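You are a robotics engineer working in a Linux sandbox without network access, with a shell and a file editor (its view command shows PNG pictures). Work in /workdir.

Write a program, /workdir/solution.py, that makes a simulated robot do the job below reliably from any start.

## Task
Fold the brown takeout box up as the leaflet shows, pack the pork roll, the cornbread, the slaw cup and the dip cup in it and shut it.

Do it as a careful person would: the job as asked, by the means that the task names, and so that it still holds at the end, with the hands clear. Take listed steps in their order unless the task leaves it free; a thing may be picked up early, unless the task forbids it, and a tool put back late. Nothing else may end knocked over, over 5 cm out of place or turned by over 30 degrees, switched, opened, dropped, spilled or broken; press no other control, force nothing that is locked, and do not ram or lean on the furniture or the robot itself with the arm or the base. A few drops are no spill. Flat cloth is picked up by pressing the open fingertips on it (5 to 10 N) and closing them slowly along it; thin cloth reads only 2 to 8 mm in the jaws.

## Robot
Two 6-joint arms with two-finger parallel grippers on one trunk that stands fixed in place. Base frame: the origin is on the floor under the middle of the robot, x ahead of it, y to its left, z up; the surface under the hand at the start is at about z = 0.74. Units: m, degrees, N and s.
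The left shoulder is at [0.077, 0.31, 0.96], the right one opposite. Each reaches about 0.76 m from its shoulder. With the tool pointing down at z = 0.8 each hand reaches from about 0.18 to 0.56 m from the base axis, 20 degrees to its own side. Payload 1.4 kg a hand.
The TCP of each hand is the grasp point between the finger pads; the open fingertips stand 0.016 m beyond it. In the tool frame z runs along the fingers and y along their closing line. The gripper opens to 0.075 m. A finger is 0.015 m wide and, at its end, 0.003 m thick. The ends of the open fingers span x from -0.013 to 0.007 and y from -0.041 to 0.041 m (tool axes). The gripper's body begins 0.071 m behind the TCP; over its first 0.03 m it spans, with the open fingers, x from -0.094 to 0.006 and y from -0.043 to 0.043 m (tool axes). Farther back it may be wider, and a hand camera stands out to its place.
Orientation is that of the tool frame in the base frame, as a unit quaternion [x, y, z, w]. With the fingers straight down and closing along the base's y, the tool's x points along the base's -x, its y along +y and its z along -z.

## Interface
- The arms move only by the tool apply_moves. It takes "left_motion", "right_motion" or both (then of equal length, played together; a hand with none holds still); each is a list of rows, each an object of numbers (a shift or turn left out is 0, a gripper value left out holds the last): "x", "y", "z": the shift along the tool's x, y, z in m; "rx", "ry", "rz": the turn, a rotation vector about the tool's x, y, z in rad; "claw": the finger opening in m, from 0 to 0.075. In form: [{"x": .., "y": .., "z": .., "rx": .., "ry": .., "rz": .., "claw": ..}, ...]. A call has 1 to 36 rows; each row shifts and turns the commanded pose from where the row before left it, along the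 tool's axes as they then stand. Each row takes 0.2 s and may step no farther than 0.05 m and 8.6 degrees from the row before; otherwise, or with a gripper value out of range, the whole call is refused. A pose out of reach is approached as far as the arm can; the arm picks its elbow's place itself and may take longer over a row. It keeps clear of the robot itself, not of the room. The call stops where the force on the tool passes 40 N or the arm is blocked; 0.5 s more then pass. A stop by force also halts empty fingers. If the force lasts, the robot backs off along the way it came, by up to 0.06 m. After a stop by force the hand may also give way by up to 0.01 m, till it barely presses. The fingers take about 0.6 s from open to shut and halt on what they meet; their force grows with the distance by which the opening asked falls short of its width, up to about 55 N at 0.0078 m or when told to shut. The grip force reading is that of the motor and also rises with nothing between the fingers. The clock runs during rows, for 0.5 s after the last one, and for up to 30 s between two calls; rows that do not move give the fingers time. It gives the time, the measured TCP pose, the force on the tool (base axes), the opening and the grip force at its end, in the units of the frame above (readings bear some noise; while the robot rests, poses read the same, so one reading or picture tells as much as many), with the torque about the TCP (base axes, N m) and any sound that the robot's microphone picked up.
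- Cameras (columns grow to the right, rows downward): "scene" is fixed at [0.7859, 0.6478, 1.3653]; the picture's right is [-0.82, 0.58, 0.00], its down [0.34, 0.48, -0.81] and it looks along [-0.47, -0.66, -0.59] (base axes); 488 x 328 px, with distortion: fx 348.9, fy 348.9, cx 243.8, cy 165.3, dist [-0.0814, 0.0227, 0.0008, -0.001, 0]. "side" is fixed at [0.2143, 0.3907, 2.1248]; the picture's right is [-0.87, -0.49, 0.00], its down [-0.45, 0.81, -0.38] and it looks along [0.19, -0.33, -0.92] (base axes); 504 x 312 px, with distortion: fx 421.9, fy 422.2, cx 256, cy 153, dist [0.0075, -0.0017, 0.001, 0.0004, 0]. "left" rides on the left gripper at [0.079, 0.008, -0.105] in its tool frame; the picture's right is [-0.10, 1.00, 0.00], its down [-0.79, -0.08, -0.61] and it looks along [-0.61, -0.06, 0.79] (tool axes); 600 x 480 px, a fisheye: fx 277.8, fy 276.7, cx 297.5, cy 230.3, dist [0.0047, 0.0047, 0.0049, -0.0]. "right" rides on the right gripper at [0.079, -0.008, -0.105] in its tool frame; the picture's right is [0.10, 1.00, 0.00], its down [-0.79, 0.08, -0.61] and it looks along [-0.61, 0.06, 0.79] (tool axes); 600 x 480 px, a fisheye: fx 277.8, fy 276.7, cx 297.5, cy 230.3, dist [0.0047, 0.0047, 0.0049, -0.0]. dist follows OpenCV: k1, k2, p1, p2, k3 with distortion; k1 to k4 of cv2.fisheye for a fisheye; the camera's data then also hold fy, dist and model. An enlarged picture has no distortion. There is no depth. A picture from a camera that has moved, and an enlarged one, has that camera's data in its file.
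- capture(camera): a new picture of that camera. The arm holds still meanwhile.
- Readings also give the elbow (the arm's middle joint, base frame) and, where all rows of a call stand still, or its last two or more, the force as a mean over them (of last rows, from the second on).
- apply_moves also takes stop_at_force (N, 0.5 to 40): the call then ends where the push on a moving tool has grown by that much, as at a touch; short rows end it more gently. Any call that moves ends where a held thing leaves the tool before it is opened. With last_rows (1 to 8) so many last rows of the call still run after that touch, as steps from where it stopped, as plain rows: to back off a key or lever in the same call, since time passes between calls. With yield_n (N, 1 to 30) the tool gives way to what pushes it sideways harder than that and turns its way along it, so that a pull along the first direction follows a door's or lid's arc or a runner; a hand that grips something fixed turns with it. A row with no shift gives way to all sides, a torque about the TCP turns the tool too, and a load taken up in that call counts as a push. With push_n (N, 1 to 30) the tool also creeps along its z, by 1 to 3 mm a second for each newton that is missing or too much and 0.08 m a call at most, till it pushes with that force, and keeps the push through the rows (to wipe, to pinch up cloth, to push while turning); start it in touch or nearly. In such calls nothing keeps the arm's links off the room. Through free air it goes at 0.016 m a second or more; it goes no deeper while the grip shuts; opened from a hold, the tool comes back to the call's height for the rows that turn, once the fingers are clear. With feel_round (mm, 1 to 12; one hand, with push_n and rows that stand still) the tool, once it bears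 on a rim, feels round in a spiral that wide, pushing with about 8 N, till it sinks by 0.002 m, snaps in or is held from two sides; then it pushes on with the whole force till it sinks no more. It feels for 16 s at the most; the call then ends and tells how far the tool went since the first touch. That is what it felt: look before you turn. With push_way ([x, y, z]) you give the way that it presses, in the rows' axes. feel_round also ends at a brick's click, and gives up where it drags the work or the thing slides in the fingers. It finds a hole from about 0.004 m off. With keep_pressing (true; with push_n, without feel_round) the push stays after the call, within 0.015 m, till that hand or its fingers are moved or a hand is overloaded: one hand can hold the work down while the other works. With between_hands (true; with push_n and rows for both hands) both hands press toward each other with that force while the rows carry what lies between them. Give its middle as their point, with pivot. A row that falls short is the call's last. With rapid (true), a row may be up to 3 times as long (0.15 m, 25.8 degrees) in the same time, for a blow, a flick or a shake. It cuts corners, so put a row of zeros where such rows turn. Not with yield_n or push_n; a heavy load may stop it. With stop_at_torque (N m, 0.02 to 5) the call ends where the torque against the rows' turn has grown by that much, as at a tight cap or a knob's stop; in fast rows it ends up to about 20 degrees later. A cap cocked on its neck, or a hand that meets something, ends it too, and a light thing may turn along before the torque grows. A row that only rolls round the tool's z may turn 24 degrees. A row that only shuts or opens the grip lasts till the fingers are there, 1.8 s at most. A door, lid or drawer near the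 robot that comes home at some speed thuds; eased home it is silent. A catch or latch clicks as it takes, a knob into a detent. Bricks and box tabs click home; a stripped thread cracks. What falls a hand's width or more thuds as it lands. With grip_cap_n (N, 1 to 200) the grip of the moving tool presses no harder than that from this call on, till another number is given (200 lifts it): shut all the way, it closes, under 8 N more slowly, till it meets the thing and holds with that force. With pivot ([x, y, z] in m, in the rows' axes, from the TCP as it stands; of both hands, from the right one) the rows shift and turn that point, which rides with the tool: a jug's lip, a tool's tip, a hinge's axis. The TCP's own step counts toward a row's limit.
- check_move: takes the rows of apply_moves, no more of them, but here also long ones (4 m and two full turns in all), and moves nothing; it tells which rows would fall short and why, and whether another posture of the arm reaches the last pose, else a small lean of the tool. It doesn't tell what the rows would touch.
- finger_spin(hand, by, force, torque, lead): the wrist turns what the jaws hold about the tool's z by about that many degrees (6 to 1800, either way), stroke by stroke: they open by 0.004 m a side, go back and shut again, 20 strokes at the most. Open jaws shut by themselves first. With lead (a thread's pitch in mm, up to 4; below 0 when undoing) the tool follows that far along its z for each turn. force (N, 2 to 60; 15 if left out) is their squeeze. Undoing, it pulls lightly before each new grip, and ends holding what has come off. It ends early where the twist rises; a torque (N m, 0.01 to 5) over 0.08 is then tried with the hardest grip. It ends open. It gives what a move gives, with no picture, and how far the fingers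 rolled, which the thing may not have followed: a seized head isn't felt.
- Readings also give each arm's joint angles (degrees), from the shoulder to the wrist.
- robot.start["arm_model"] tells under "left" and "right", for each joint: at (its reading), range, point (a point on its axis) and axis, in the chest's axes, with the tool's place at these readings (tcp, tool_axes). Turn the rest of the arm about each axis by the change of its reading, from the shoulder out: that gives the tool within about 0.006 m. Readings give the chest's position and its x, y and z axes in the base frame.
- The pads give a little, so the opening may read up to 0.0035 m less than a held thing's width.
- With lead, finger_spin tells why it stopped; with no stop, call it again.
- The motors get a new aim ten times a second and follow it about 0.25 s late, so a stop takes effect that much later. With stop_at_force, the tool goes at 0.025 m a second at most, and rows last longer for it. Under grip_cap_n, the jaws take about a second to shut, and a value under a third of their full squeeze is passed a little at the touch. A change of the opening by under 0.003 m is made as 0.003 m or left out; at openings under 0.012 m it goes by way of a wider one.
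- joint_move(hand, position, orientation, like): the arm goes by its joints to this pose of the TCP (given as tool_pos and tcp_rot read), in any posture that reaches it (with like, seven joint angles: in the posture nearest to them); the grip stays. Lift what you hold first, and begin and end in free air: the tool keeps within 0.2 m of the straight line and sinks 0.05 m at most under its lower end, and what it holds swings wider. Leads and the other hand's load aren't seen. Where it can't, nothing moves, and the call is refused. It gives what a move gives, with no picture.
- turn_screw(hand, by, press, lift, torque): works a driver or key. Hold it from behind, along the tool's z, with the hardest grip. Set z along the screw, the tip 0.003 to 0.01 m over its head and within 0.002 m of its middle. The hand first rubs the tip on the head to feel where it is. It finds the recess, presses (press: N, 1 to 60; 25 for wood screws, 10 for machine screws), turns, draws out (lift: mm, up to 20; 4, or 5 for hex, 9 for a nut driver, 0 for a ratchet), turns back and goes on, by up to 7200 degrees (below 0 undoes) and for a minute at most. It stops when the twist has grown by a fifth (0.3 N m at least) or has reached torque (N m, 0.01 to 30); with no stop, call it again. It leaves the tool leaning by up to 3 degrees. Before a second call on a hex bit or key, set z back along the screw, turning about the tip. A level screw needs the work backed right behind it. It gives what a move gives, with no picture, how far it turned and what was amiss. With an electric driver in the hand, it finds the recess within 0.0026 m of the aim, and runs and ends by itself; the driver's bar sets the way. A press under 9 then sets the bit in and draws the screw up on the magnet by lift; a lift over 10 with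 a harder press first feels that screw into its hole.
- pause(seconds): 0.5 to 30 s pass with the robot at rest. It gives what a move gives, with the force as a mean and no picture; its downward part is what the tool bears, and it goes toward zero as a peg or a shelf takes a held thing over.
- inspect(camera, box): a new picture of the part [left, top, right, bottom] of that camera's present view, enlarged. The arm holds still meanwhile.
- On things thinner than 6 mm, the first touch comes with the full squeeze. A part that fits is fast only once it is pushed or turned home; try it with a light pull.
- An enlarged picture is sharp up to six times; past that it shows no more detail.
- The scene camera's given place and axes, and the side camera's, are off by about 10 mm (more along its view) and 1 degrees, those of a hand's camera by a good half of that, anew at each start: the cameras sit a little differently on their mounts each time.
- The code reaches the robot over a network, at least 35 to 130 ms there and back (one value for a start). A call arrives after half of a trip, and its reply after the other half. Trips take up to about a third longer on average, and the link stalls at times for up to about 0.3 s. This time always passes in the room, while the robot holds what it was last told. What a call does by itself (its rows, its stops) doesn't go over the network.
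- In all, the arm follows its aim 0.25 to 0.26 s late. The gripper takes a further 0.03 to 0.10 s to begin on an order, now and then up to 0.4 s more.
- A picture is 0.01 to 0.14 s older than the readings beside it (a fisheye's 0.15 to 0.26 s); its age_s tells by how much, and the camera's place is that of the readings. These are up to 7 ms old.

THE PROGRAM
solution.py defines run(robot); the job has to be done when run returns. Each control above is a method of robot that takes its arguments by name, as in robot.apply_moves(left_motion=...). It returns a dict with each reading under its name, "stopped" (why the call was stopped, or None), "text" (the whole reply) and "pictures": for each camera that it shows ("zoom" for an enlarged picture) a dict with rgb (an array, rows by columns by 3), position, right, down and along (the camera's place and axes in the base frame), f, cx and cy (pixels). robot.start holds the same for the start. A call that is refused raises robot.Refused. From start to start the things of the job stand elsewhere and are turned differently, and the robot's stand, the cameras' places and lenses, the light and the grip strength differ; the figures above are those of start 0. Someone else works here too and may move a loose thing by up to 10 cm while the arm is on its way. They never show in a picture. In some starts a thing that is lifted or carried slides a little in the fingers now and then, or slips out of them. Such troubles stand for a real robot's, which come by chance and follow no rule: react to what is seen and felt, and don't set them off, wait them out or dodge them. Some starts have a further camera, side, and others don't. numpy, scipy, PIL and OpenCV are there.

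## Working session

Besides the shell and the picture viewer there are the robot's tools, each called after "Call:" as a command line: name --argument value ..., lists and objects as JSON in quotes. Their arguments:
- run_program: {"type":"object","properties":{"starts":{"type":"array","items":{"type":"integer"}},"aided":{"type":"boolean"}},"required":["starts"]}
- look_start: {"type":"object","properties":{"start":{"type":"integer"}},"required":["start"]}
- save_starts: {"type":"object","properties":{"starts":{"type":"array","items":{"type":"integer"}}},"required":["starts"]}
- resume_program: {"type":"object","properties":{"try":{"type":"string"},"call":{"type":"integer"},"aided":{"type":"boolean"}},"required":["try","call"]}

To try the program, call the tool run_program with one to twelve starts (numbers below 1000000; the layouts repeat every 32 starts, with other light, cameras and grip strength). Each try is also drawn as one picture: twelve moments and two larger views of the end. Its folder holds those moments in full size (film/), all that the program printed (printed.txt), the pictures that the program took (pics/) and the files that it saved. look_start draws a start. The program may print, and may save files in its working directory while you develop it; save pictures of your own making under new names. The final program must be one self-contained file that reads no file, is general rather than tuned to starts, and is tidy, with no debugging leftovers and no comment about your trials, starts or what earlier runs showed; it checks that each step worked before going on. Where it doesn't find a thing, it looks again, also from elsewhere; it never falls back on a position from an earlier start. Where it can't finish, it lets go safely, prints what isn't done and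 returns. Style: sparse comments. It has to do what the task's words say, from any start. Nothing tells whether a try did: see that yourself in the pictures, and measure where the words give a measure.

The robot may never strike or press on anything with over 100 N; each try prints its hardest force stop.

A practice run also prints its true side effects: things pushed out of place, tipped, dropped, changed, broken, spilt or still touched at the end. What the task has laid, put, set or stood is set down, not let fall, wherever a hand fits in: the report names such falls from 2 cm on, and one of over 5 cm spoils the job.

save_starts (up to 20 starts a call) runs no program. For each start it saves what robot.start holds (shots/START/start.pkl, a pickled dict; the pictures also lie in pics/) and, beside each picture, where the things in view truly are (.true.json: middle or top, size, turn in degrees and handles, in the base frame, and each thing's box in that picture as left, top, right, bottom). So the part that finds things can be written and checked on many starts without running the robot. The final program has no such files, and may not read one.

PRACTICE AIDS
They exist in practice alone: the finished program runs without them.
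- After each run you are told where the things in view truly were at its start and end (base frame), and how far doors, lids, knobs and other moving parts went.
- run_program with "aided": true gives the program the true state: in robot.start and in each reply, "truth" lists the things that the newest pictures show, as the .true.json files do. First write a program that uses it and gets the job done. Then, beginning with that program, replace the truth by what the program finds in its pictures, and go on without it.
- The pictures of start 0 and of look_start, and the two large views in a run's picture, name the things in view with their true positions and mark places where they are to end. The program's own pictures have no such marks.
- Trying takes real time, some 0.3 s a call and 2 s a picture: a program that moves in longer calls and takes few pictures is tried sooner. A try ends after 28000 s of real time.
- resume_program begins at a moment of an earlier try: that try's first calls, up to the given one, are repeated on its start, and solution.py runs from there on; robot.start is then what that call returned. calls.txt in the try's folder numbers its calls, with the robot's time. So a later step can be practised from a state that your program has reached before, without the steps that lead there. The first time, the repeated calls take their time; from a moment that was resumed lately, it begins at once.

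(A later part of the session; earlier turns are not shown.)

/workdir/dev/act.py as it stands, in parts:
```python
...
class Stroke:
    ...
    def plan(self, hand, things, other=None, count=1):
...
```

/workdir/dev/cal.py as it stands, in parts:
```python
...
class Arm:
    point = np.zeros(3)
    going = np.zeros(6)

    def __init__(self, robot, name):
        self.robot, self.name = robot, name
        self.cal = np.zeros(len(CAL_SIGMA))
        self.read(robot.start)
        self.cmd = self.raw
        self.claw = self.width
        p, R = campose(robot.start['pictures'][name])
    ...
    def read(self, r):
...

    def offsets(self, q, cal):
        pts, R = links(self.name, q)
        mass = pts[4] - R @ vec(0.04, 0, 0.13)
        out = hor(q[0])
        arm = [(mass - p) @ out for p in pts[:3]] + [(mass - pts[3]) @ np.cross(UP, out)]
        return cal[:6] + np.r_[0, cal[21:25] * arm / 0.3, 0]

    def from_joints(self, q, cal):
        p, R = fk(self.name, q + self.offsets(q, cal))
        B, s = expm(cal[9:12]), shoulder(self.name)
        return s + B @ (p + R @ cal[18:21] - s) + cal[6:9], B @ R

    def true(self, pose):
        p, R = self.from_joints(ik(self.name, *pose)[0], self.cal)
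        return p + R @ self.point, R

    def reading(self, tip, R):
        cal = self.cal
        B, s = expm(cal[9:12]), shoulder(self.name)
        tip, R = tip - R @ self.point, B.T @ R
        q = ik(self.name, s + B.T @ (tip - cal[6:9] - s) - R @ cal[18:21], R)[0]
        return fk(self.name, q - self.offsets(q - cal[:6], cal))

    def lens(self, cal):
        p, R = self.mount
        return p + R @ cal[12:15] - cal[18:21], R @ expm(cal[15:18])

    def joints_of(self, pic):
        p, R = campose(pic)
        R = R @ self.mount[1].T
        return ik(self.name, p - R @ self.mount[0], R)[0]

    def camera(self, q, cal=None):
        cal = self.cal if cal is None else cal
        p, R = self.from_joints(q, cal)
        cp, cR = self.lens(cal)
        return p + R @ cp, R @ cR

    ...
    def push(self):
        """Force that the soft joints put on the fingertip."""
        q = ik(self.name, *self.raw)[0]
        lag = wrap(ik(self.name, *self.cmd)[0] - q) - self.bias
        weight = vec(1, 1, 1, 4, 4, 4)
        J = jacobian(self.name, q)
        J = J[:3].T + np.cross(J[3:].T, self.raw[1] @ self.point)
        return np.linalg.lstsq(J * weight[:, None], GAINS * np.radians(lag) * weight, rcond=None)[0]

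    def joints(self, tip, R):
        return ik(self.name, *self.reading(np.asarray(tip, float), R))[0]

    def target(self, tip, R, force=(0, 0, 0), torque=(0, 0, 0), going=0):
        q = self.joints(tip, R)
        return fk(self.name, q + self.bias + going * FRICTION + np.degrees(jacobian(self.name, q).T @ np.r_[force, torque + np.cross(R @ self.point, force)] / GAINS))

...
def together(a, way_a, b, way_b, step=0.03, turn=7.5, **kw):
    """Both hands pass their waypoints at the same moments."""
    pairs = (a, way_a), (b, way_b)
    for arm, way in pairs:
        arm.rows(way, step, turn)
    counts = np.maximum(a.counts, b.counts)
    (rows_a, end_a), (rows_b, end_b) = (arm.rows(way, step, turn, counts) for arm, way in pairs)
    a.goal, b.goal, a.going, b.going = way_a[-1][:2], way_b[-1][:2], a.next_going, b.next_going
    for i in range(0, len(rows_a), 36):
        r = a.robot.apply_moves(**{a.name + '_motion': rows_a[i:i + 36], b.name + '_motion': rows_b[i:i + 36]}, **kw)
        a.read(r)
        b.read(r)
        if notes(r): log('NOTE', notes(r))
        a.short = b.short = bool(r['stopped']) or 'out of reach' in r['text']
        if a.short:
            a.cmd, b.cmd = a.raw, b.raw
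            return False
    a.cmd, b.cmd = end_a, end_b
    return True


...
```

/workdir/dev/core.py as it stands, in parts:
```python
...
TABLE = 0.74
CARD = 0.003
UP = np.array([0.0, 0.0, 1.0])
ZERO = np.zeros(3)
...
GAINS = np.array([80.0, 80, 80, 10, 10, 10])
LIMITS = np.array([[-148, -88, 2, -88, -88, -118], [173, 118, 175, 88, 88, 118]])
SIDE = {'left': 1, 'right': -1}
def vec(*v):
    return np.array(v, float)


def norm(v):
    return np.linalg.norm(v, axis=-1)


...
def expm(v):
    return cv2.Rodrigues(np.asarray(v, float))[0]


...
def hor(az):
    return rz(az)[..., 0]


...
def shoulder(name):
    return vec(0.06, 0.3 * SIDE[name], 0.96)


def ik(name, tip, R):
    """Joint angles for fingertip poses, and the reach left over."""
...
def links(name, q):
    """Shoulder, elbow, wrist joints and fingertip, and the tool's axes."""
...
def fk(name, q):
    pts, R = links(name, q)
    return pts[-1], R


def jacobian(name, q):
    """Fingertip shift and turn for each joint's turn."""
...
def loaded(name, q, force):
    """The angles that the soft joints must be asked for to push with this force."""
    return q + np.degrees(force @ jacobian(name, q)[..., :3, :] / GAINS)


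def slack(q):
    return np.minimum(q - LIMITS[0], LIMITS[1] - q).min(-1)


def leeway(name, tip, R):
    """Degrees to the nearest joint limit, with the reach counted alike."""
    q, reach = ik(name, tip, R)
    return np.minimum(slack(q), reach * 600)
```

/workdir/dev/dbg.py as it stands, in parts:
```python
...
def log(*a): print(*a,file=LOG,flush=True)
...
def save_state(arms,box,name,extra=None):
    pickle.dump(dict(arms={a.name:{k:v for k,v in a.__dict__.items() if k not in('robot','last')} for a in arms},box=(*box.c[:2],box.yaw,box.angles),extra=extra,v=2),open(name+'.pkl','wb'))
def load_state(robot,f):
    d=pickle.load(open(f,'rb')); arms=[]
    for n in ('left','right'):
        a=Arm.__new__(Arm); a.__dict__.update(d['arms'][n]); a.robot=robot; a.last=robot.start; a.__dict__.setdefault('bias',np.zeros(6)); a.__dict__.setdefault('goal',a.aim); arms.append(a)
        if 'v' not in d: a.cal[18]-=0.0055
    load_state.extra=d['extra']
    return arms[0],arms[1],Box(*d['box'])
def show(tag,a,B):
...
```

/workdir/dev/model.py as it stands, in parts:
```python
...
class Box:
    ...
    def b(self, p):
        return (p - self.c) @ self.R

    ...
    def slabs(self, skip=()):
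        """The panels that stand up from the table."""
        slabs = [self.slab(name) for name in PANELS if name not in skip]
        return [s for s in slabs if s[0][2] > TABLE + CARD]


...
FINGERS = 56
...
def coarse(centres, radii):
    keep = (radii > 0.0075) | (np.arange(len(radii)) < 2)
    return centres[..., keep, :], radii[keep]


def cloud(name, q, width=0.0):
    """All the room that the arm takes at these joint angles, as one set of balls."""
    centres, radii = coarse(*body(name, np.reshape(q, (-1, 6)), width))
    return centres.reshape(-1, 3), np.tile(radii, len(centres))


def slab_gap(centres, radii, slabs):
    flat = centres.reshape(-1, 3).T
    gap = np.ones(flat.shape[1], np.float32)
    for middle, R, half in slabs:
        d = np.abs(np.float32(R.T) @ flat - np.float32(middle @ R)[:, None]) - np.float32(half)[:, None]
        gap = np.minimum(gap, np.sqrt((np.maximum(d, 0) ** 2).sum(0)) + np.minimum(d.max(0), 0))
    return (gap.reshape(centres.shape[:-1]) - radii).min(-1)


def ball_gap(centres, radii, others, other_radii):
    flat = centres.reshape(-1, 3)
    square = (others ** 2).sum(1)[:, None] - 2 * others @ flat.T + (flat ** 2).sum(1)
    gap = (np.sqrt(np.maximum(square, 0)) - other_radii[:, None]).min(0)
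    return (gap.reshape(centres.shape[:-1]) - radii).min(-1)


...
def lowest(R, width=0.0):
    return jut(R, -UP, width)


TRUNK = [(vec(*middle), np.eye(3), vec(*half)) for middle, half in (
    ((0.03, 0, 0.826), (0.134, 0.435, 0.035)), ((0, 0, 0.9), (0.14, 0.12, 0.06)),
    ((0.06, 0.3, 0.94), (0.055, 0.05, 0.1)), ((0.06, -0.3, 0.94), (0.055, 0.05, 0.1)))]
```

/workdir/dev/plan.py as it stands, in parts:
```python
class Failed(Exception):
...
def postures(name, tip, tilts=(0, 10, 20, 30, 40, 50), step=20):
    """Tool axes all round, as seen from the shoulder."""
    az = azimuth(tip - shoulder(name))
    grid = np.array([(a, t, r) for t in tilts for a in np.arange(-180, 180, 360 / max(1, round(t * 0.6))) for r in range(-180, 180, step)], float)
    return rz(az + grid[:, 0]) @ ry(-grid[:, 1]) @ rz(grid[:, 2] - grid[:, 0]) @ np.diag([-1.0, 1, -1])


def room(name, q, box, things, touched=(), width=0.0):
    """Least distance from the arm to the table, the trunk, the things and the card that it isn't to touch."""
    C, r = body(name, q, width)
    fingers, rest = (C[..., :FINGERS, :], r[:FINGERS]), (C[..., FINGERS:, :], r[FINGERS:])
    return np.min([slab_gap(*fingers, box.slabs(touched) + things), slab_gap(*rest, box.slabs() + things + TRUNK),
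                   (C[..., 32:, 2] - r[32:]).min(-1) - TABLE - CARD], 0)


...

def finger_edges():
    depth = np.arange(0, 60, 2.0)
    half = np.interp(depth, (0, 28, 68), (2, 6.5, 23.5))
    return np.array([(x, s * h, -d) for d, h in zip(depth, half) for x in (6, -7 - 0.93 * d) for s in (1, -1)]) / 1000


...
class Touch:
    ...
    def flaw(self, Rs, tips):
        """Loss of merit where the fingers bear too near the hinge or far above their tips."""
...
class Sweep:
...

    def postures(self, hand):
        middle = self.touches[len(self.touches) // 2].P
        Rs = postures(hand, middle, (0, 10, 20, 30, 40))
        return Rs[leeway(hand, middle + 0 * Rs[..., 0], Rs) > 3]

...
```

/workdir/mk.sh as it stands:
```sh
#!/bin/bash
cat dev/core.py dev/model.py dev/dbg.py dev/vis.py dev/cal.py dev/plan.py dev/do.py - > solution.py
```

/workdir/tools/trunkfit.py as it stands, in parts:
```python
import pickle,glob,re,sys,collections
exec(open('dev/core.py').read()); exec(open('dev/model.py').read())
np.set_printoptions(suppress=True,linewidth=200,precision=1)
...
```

View /workdir/start0/pics/000_scene.png

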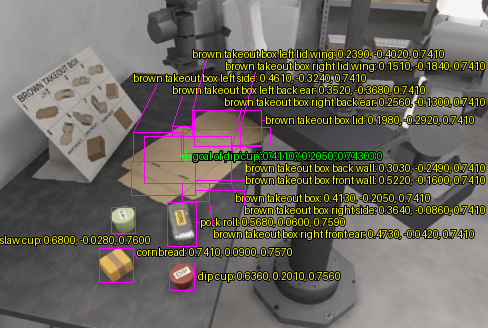

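View /workdir/m2.png

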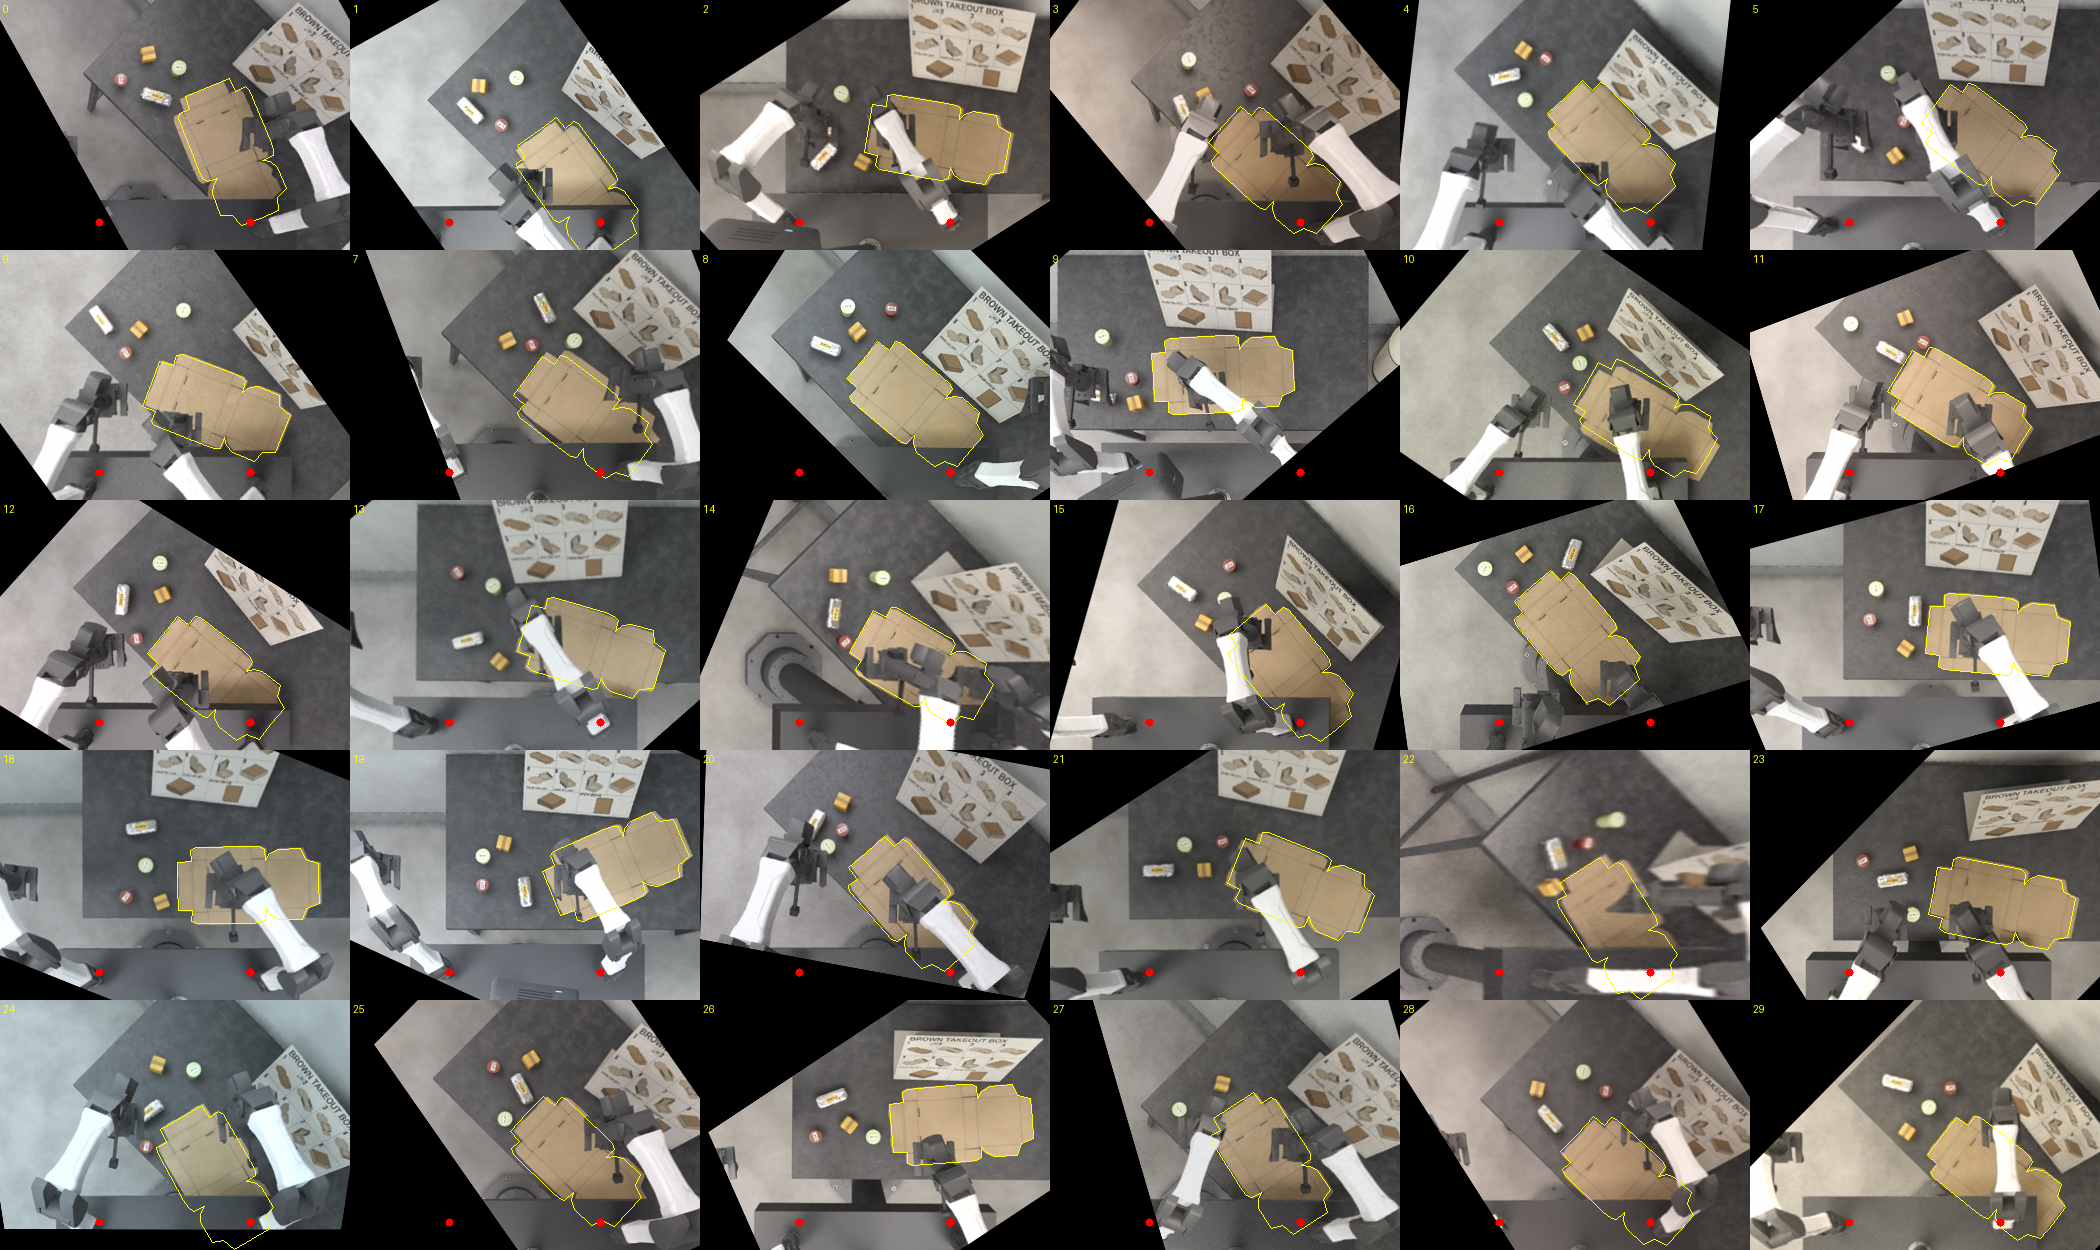

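```bash
cd /workdir; mkdir -p old; cp -r dev old/dev1; python3 - <<'E'
import re
s=open('dev/cal.py').read()
a=s.index("    def offsets(self, q, cal):"); b=s.index("    def lens(self, cal):")
s=s[:a]+'''    def offsets(self, q, cal):
        """How far the joints truly stand from their readings."""
        pts, R = links(self.name, q)
        mass, out = pts[4] - R @ vec(0.04, 0, 0.13), hor(q[..., 0])
        levers = [((mass - p) * way).sum(-1) for p, way in zip(pts, (out, out, out, np.cross(UP, out)))]
        return cal[:6] + np.stack([0 * levers[0], *levers, 0 * levers[0]], -1) * np.r_[0, cal[21:25], 0] / 0.3

    def mounted(self, points, cal):
        s = shoulder(self.name)
        return (points - s) @ expm(cal[9:12]).T + s + cal[6:9]

    def pose(self, q, cal=None):
        cal = self.cal if cal is None else cal
        p, R = fk(self.name, q + self.offsets(q, cal))
        return self.mounted(p + R @ cal[18:21], cal), expm(cal[9:12]) @ R

    def body(self, q, width=0.0):
        centres, radii = body(self.name, q + self.offsets(q, self.cal), width)
        return np.float32(self.mounted(centres, self.cal)), radii

    def true(self, reading):
        return self.pose(ik(self.name, *reading)[0])

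    def solve(self, tip, R):
        """Joint readings that put the fingertip there, and the degrees left to the nearest limit."""
        cal, B, s = self.cal, expm(self.cal[9:12]), shoulder(self.name)
        q, reach = ik(self.name, (tip - cal[6:9] - s) @ B + s - B.T @ R @ cal[18:21], B.T @ R)
        q = q - self.offsets(q - cal[:6], cal)
        return q, np.minimum(slack(q), reach * 600)

    def joints(self, tip, R):
        return self.solve(tip, R)[0]

'''+s[b:]
s=s.replace("self.from_joints(q, cal)","self.pose(q, cal)")
a=s.index("    def joints(self, tip, R):\n        return ik("); b=s.index("    def target(")
s=s[:a]+s[b:]
s=s.replace("    point = np.zeros(3)\n","")
s=s.replace("np.r_[force, torque + np.cross(R @ self.point, force)]","np.r_[force, torque]")
s=s.replace("""        J = jacobian(self.name, q)
        J = J[:3].T + np.cross(J[3:].T, self.raw[1] @ self.point)
""","""        J = jacobian(self.name, q)[:3].T
""")
s=s.replace("""        a.short = b.short = bool(r['stopped']) or 'out of reach' in r['text']
        if a.short:""","""        a.short = b.short = bool(r['stopped']) or 'out of reach' in r['text']
        if a.short:
            log(r['text'][:600])""")
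open('dev/cal.py','w').write(s)

s=open('dev/core.py').read()
s=s.replace("[[-148, -88, 2, -88, -88, -118]","[[-148, -88, 16, -88, -88, -118]")
a=s.index("def leeway(")
s=s[:a].rstrip()+"\n"
open('dev/core.py','w').write(s)

s=open('dev/model.py').read()
a=s.index("def cloud("); b=s.index("def slab_gap(")
s=s[:a]+s[b:]
open('dev/model.py','w').write(s)

s=open('dev/plan.py').read()
a=s.index("def room("); b=s.index("def finger_edges")
s=s[:a]+'''def room(arm, q, box, things, touched=(), width=0.0):
    """Least distance from the arm to the table, the trunk, the things and the card that it isn't to touch."""
    C, r = arm.body(q, width)
    fingers, rest = (C[..., :FINGERS, :], r[:FINGERS]), (C[..., FINGERS:, :], r[FINGERS:])
    return np.min([slab_gap(*fingers, box.slabs(touched) + things), slab_gap(*rest, box.slabs() + things + TRUNK),
                   (C[..., 32:, 2] - r[32:]).min(-1) - TABLE - CARD], 0)


def guarded(arm, q, width=0.0):
    """Room to the trunk as the robot's own guard reckons it from the asked angles."""
    return slab_gap(*coarse(*body(arm.name, q, width)), TRUNK) - 0.006


def cloud(arm, q, asked, width=0.0):
    """All the room that the arm takes at these joint angles, as one set of balls."""
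    parts = [coarse(*arm.body(np.reshape(q, (-1, 6)), width)), coarse(*body(arm.name, np.reshape(asked, (-1, 6)), width))]
    centres = np.concatenate([part[0] for part in parts])
    return centres.reshape(-1, 3), np.tile(parts[0][1], len(centres))


def merit(lee, gap):
    return np.minimum(np.minimum(lee / 14, gap / 0.012), 1)


def rate(arm, moments, things):
    """Merit of each posture along moments of (tips, axes, force, box, panels that may be touched, opening)."""
    lee, angles = 99, []
    for tips, Rs, force, *_ in moments:
        q, left = arm.solve(tips, Rs)
        angles.append((q, loaded(arm.name, q, force)))
        lee = np.minimum(lee, np.minimum(left, slack(angles[-1][1]) + 3))
    gap = np.where(lee > 5, 1.0, -1.0)
    for (q, asked), (*_, box, touched, width) in zip(angles, moments):
        ok = gap > 0.002
        if ok.any():
            gap[ok] = np.min([gap[ok], room(arm, q[ok], box, things, touched, width), guarded(arm, asked[ok], width)], 0)
    return merit(lee, gap)


def route(arm, q0, q1, box, things, other, width):
    """Joint angles along a free way from q0 to q1."""
    def margin(q):
        return np.min([room(arm, q, box, things, (), width) / 0.025, guarded(arm, q, width) / 0.015, slack(q) / 5,
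                       ball_gap(*coarse(*body(arm.name, q, width)), *other) / 0.04, (arm.pose(q)[0][..., 2] - TABLE) / 0.03], 0)

    def along(corners, n):
        f = (np.arange(1, n + 1) / n)[:, None]
        legs = corners[..., :-1, None, :] * (1 - f) + corners[..., 1:, None, :] * f
        return legs.reshape(*corners.shape[:-2], -1, 6)

    def cost(corners):
        return np.abs(np.diff(corners, axis=-2) * [1.6, 1.6, 1.2, 1, 1, 1]).max(-1).sum(-1)

    need = min(1.0, 0.85 * margin(np.array([q0, q1])).min())
    rng = np.random.default_rng(0)
    best = -np.inf, None
    for spread in (0, 8, 16, 30):
        n = 120 if spread else 1
        shift = rng.normal(size=(n, 1, 6)) * [0.7, 0.7, 0.7, 1.5, 1.5, 2] + [0, -0.8, 0, 0.8, 0, 0]
        vias = q0 + (q1 - q0) * np.sort(rng.uniform(size=(n, 2, 1)), 1) + spread * (shift + 0.4 * rng.normal(size=(n, 2, 6)))
        ways = np.concatenate([np.tile(q0, (n, 1, 1)), vias, np.tile(q1, (n, 1, 1))], 1)
        ways = ways[np.argsort(cost(ways))]
        rough = margin(along(ways, 3)).min(-1)
        for i in np.argsort(-np.minimum(rough, need), kind='stable')[:8]:
            m = margin(along(ways[i], 14)).min()
            if m > best[0]:
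                best = m, ways[i]
            if m >= need:
                return along(ways[i], 14)
    if best[0] < min(0.4, need - 0.2):
        raise Failed(f'no free way for the {arm.name} arm')
    return along(best[1], 14)


def thin(arm, way):
    """Poses along the way, one row apart."""
    tips, Rs = fk(arm.name, way)
    turn = np.degrees(np.arccos(np.clip((np.einsum('nij,nij->n', Rs[1:], Rs[:-1]) - 1) / 2, -1, 1)))
    done = np.r_[0, np.cumsum(np.maximum(norm(np.diff(tips, axis=0)) / 0.04, turn / 7.5) + 1e-9)]
    marks = np.linspace(0, done[-1], int(done[-1]) + 2)[1:]
    return list(zip(*arm.pose(np.stack([np.interp(marks, done, j) for j in way.T], 1))))


'''+s[b:]
a=s.index("    def postures(self, hand):")
s=s[:a]+'''    def options(self, arm, things, count=12):
        """The best unlike postures: merit, axes, the pose to come from and the balls that the arm sweeps."""
        first, middle = self.touches[0], self.touches[len(self.touches) // 2].P
        Rs = postures(arm.name, middle, (0, 10, 20, 30, 40))
        Rs = Rs[arm.solve(middle, Rs)[1] > 3]
        if not len(Rs):
            return []
        tips = [t.tips(Rs) for t in self.touches]
        entry = tips[0] + first.away * 0.012 - Rs[..., 2] * 0.045
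        moments = [(entry, Rs, ZERO, first.box, (), 0), (tips[0] + first.away * 0.012, Rs, ZERO, first.box, self.touched, 0)]
        moments += [(tip, Rs, t.force, t.box, self.touched, t.width) for tip, t in zip(tips, self.touches)]
        score = rate(arm, moments, things) - np.max([t.flaw(Rs, tip) for tip, t in zip(tips[1:], self.touches[1:])], 0) - 0.1 * (1 + Rs[:, 2, 2])
        out = []
        for i in np.argsort(-score):
            if score[i] < 0.2 or len(out) == count:
                break
            if all(np.trace(Rs[i].T @ o[1]) < 2.8 for o in out):
                picks = [moments[k] for k in (0, 2, len(moments) // 2, -3, -1)]
                qs = [arm.joints(m[0][i], Rs[i]) for m in picks]
                out.append((score[i], Rs[i], entry[i], cloud(arm, qs[1::2], [loaded(arm.name, q, m[2]) for q, m in zip(qs, picks)])))
        return out


def pin_options(arm, spots, boxes, things, load, pull):
    """Poses in which shut fingers can hold the card down: merit, tips, axes and balls."""
    Rs = [postures(arm.name, spot, step=30) for spot in spots]
    tips = np.concatenate([spot + UP * lowest(R)[:, None] for spot, R in zip(spots, Rs)])
    Rs = np.concatenate(Rs)
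    force = pull - UP * load
    score = rate(arm, [(tips - Rs[..., 2] * 0.04, Rs, ZERO, boxes[0], (), 0)] + [(tips, Rs, force, b, (), 0) for b in boxes], things)
    tips, Rs, score = tips[score > 0.3], Rs[score > 0.3], score[score > 0.3]
    q = arm.joints(tips, Rs)
    asked = loaded(arm.name, q, force)
    lag = norm(fk(arm.name, asked)[0] - fk(arm.name, q)[0])
    score = score - 2 * lag - 20 * np.maximum(0, lag - 0.08)
    keep = np.argsort(-score)[:900]
    centres, radii = coarse(*body(arm.name, np.stack([q, asked], 1)[keep]))
    return score[keep], tips[keep], Rs[keep], centres, radii


def plan_pair(arms, sweeps, spots, things, load):
    """Plans, the best first, for one hand to sweep while the other holds the card down."""
    plans = []
    touches = sweeps[0].touches
    boxes = [touches[k].box for k in (0, len(touches) // 2, -1)]
    pull = -max((t.force * [1, 1, 0] for t in touches), key=norm)
    for arm in arms:
        if plans and max(p[0] for p in plans) > 0.7:
            break
        options = [(*o, sweep) for sweep in sweeps for o in sweep.options(arm, things)]
        if not options:
            continue
        held, tips, Rs, centres, radii = pin_options(arm.other, spots, boxes, things, load, pull)
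        for score, R, entry, balls, sweep in sorted(options, key=lambda o: -o[0])[:16 if len(held) else 0]:
            twist = np.max([np.abs(np.cross(t.P - tips, t.force)[:, 2]) for t in sweep.touches], 0)
            total = np.minimum(held, score) + 0.2 * (held + score - 2) - 0.6 * twist
            top = np.argsort(-total)
            for part in (top[:150], top[150:]):
                if len(part):
                    apart = ball_gap(centres[part], radii, *balls).min(-1)
                    both = total[part] + np.minimum(0, apart / 0.045 - 1) * 1.2
                    i = part[np.argmax(both)]
                    plans.append((both.max(), arm, sweep, R, entry, tips[i], Rs[i], apart[np.argmax(both)], score, held[i]))
                    if apart[np.argmax(both)] > 0.04:
                        break
    return sorted(plans, key=lambda p: -p[0])
'''
open('dev/plan.py','w').write(s)
s=open('dev/dbg.py').read()
s=s.replace("if k not in('robot','last')","if k not in('robot','last','other')")
s=s.replace("    load_state.extra=d['extra']\n","    load_state.extra=d['extra']; arms[0].other,arms[1].other=arms[1],arms[0]\n")
open('dev/dbg.py','w').write(s)
E
sed -n '/def run/,$p' runs/022_start9/solution.py; sed -n '/def run/,$p' runs/046_start5/solution.py | head -50;  sed -n '/def run/,$p' runs/025_start17/solution.py | head -50
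```

```text
def run(robot):
    L,R,B=load_state(robot,'/workdir/runs/012_start9/cal.pkl')
    a=L
    y,pitch=-0.02,10
    def ori(phi): return B.R@ry(-phi)@rx(pitch)@frame(-UP,vec(0,-1,0))
    def pose(A,phi,w,F,share=0,P=0):
        d=B.R@ry(-phi)@vec(w/2+0.0015,0,0); F=B.R@vec(*F)
        return B.w(A)+d,ori(phi),F,np.cross(d*(2*share-1),F)+B.R@vec(0,-P*w,0)
    th=0
    for trial,(N,cap,top) in enumerate(((26,8,34),(22,6,34),(20,6,34),(18,6,34))):
        w=0.075; x=0.1016+0.053*np.cos(np.radians(th))+0.006-w-0.0015; x=max(x,0.072)
        A=vec(x,y,0.003)
        a.bias*=0
        a.go(*pose(A+[0,0,0.06],-2.5,w,(0,0,0)),claw=w); a.go(*pose(A+[0,0,0.008],-2.5,w,(0,0,0))); a.settle()
        a.path([pose(A-[0,0,0.002],-2.5,w,(0,0,0)),pose(A,-2.5,w,(0,0,-18),0.5)],step=0.004); show('down',a,B)
        a.grip(0,cap,4); show('close',a,B)
        w=a.width
        a.path([pose(A,phi,w-phi*0.0001*(1+trial),(-3,0,-N),0,4) for phi in np.linspace(3,top,7)],turn=8,step=0.03); show('roll',a,B)
        robot.capture(camera='left')
        a.go(*pose(A,top,0.075,(0,0,-8)),claw=0.075,hold=2,grip_cap_n=200); show('open',a,B)
        a.go(*pose(A+[0,0,0.003],5,0.075,(0,0,-4))); show('back',a,B)
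        t=truth(a.last)['box']; B.set(*t['centre'][:2],t['yaw']); th=truth(a.last).get('rs',0)
    a.by([0,0,0.08])
    r=robot.pause(seconds=10); log(tstr(r)); robot.capture(camera='left')
    save_state([L,R],B,'s')
    def run(self, a, start=-1.3, N=17, H=4, cap=8):
        """Returns 'lifted', or how it failed."""
        over = self.point(start, WIDE, 0.02 + self.length * sind(self.angle))[:2]
        if norm(over[0] - a.pos) > 0.07 or norm(logm(over[1] @ a.goal[1].T)) > 0.3:
            travel(a, *over, claw=WIDE)
        a.go(*self.point(start, WIDE, 0.007)[:2], claw=WIDE)
        a.settle()
        a.path([self.point(start, WIDE, -0.001)[:2] + (ZERO, ZERO, None, 2), self.point(start, WIDE, 0, 10) + (None, 2)])
        st('press', self, a)
        before = a.pos
        edge = self.behind + self.length * cosd(self.angle)
        a.path([self.point(start, edge, 0, 10, 1.5) + (edge - 0.011, 1), self.point(start, edge, 0, 10, 1.5) + (None, 2)], grip_cap_n=4)
        st('close', self, a)
        w, result = a.width, 'lifted'
        if a.short:
            result = 'stopped'
        elif w < edge - 0.008:
            result = 'high' if (a.pos - before) @ self.M[:, 0] < 0 else 'low'
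        else:
            k = a.bearable(self.point(9, w, 0, N, H, 0, 0.2))
            a.path([self.point(start + 0.7, w, 0, N, H) + (None, 2), self.point(2, w, 0, N, H, 0, 0.2) + (0, 2), self.point(9, self.width(w, 9), 0, N * k, H, 0, 0.2) + (None, 2)], grip_cap_n=cap)
            st('roll9', self, a)
            if a.short or a.width < w - 0.008 - self.angle * 0.0003:
                result = 'stopped' if a.short else 'high'
            else:
                w = a.width + 0.001
                way = [self.point(roll, self.width(w, roll), 0, N, H, 0, 0.2) for roll in np.linspace(14, self.top, 5)]
                a.path(way + way[-1:] + [self.point(self.top, WIDE, 0, N * 0.6) + (WIDE, 3), self.point(self.top / 2, WIDE, 0.01), self.point(0, WIDE, 0.06)])
                result = 'stopped' if a.short else result
        if result != 'lifted':
            p, R = a.true(a.raw)
            a.path([(p, R), (p - R[:, 2] * 0.008, R), (p - R[:, 2] * 0.012, R, ZERO, ZERO, WIDE, 3), self.point(0, WIDE, 0.06)])
        log(self.name, result, tstr(a.last))
        return result


def plan_pinch(hand, box, name, things, alongs=(0,), **kw):
    best = None
    for along in alongs:
        for flip in (1, -1):
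            for pitch in range(-40, 41, 10):
                p = Pinch(box, name, along, pitch, flip, **kw)
                lee, room = p.rate(hand, things)
                score = min(lee / 15, room / 0.012, 1) - abs(pitch) / 200
                if best is None or score > best[0]:
                    best = score, p, lee, room
    log('plan', name, 'score %.2f' % best[0], best[1].pitch, best[1].flip, 'lee %.0f room %.0f' % (best[2], best[3] * 1000))
    return best[1]


def run(robot):
    L,R=Arm(robot,'left'),Arm(robot,'right'); tb=truth(robot.start)['box']; B=Box(*tb['centre'][:2],tb['yaw']); rng=np.random.default_rng(0)
    park(L); park(R)
    for a in (R,L):
        k=0; h=a.name
        while k<8:
            t=B.w(rng.uniform(-0.06,0.12),rng.uniform(-0.2,0.2),rng.uniform(0.05,0.14))
            az=azimuth(t-shoulder(h))
            Rr=frame(lean(az+rng.uniform(-90,90),rng.uniform(0,45)),hor(az+180+rng.uniform(-90,90)))
            if not feasible(h,t,Rr): continue
            if k==0: a.go([t[0],t[1],0.93],Rr)
            a.go(t,Rr,hold=1); log(take_view(a,B)); k+=1
        a.go([*a.pos[:2],0.93]); park(a)
    t0=time.time(); log('rms',calibrate([L,R],B),B.c*1000,B.yaw,time.time()-t0)
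    for a in (L,R): log(len(a.views),len(a.tips),a.cal/CAL_SIGMA)
    robot.capture(camera='scene')
    save_state([L,R],B,'cal')
```

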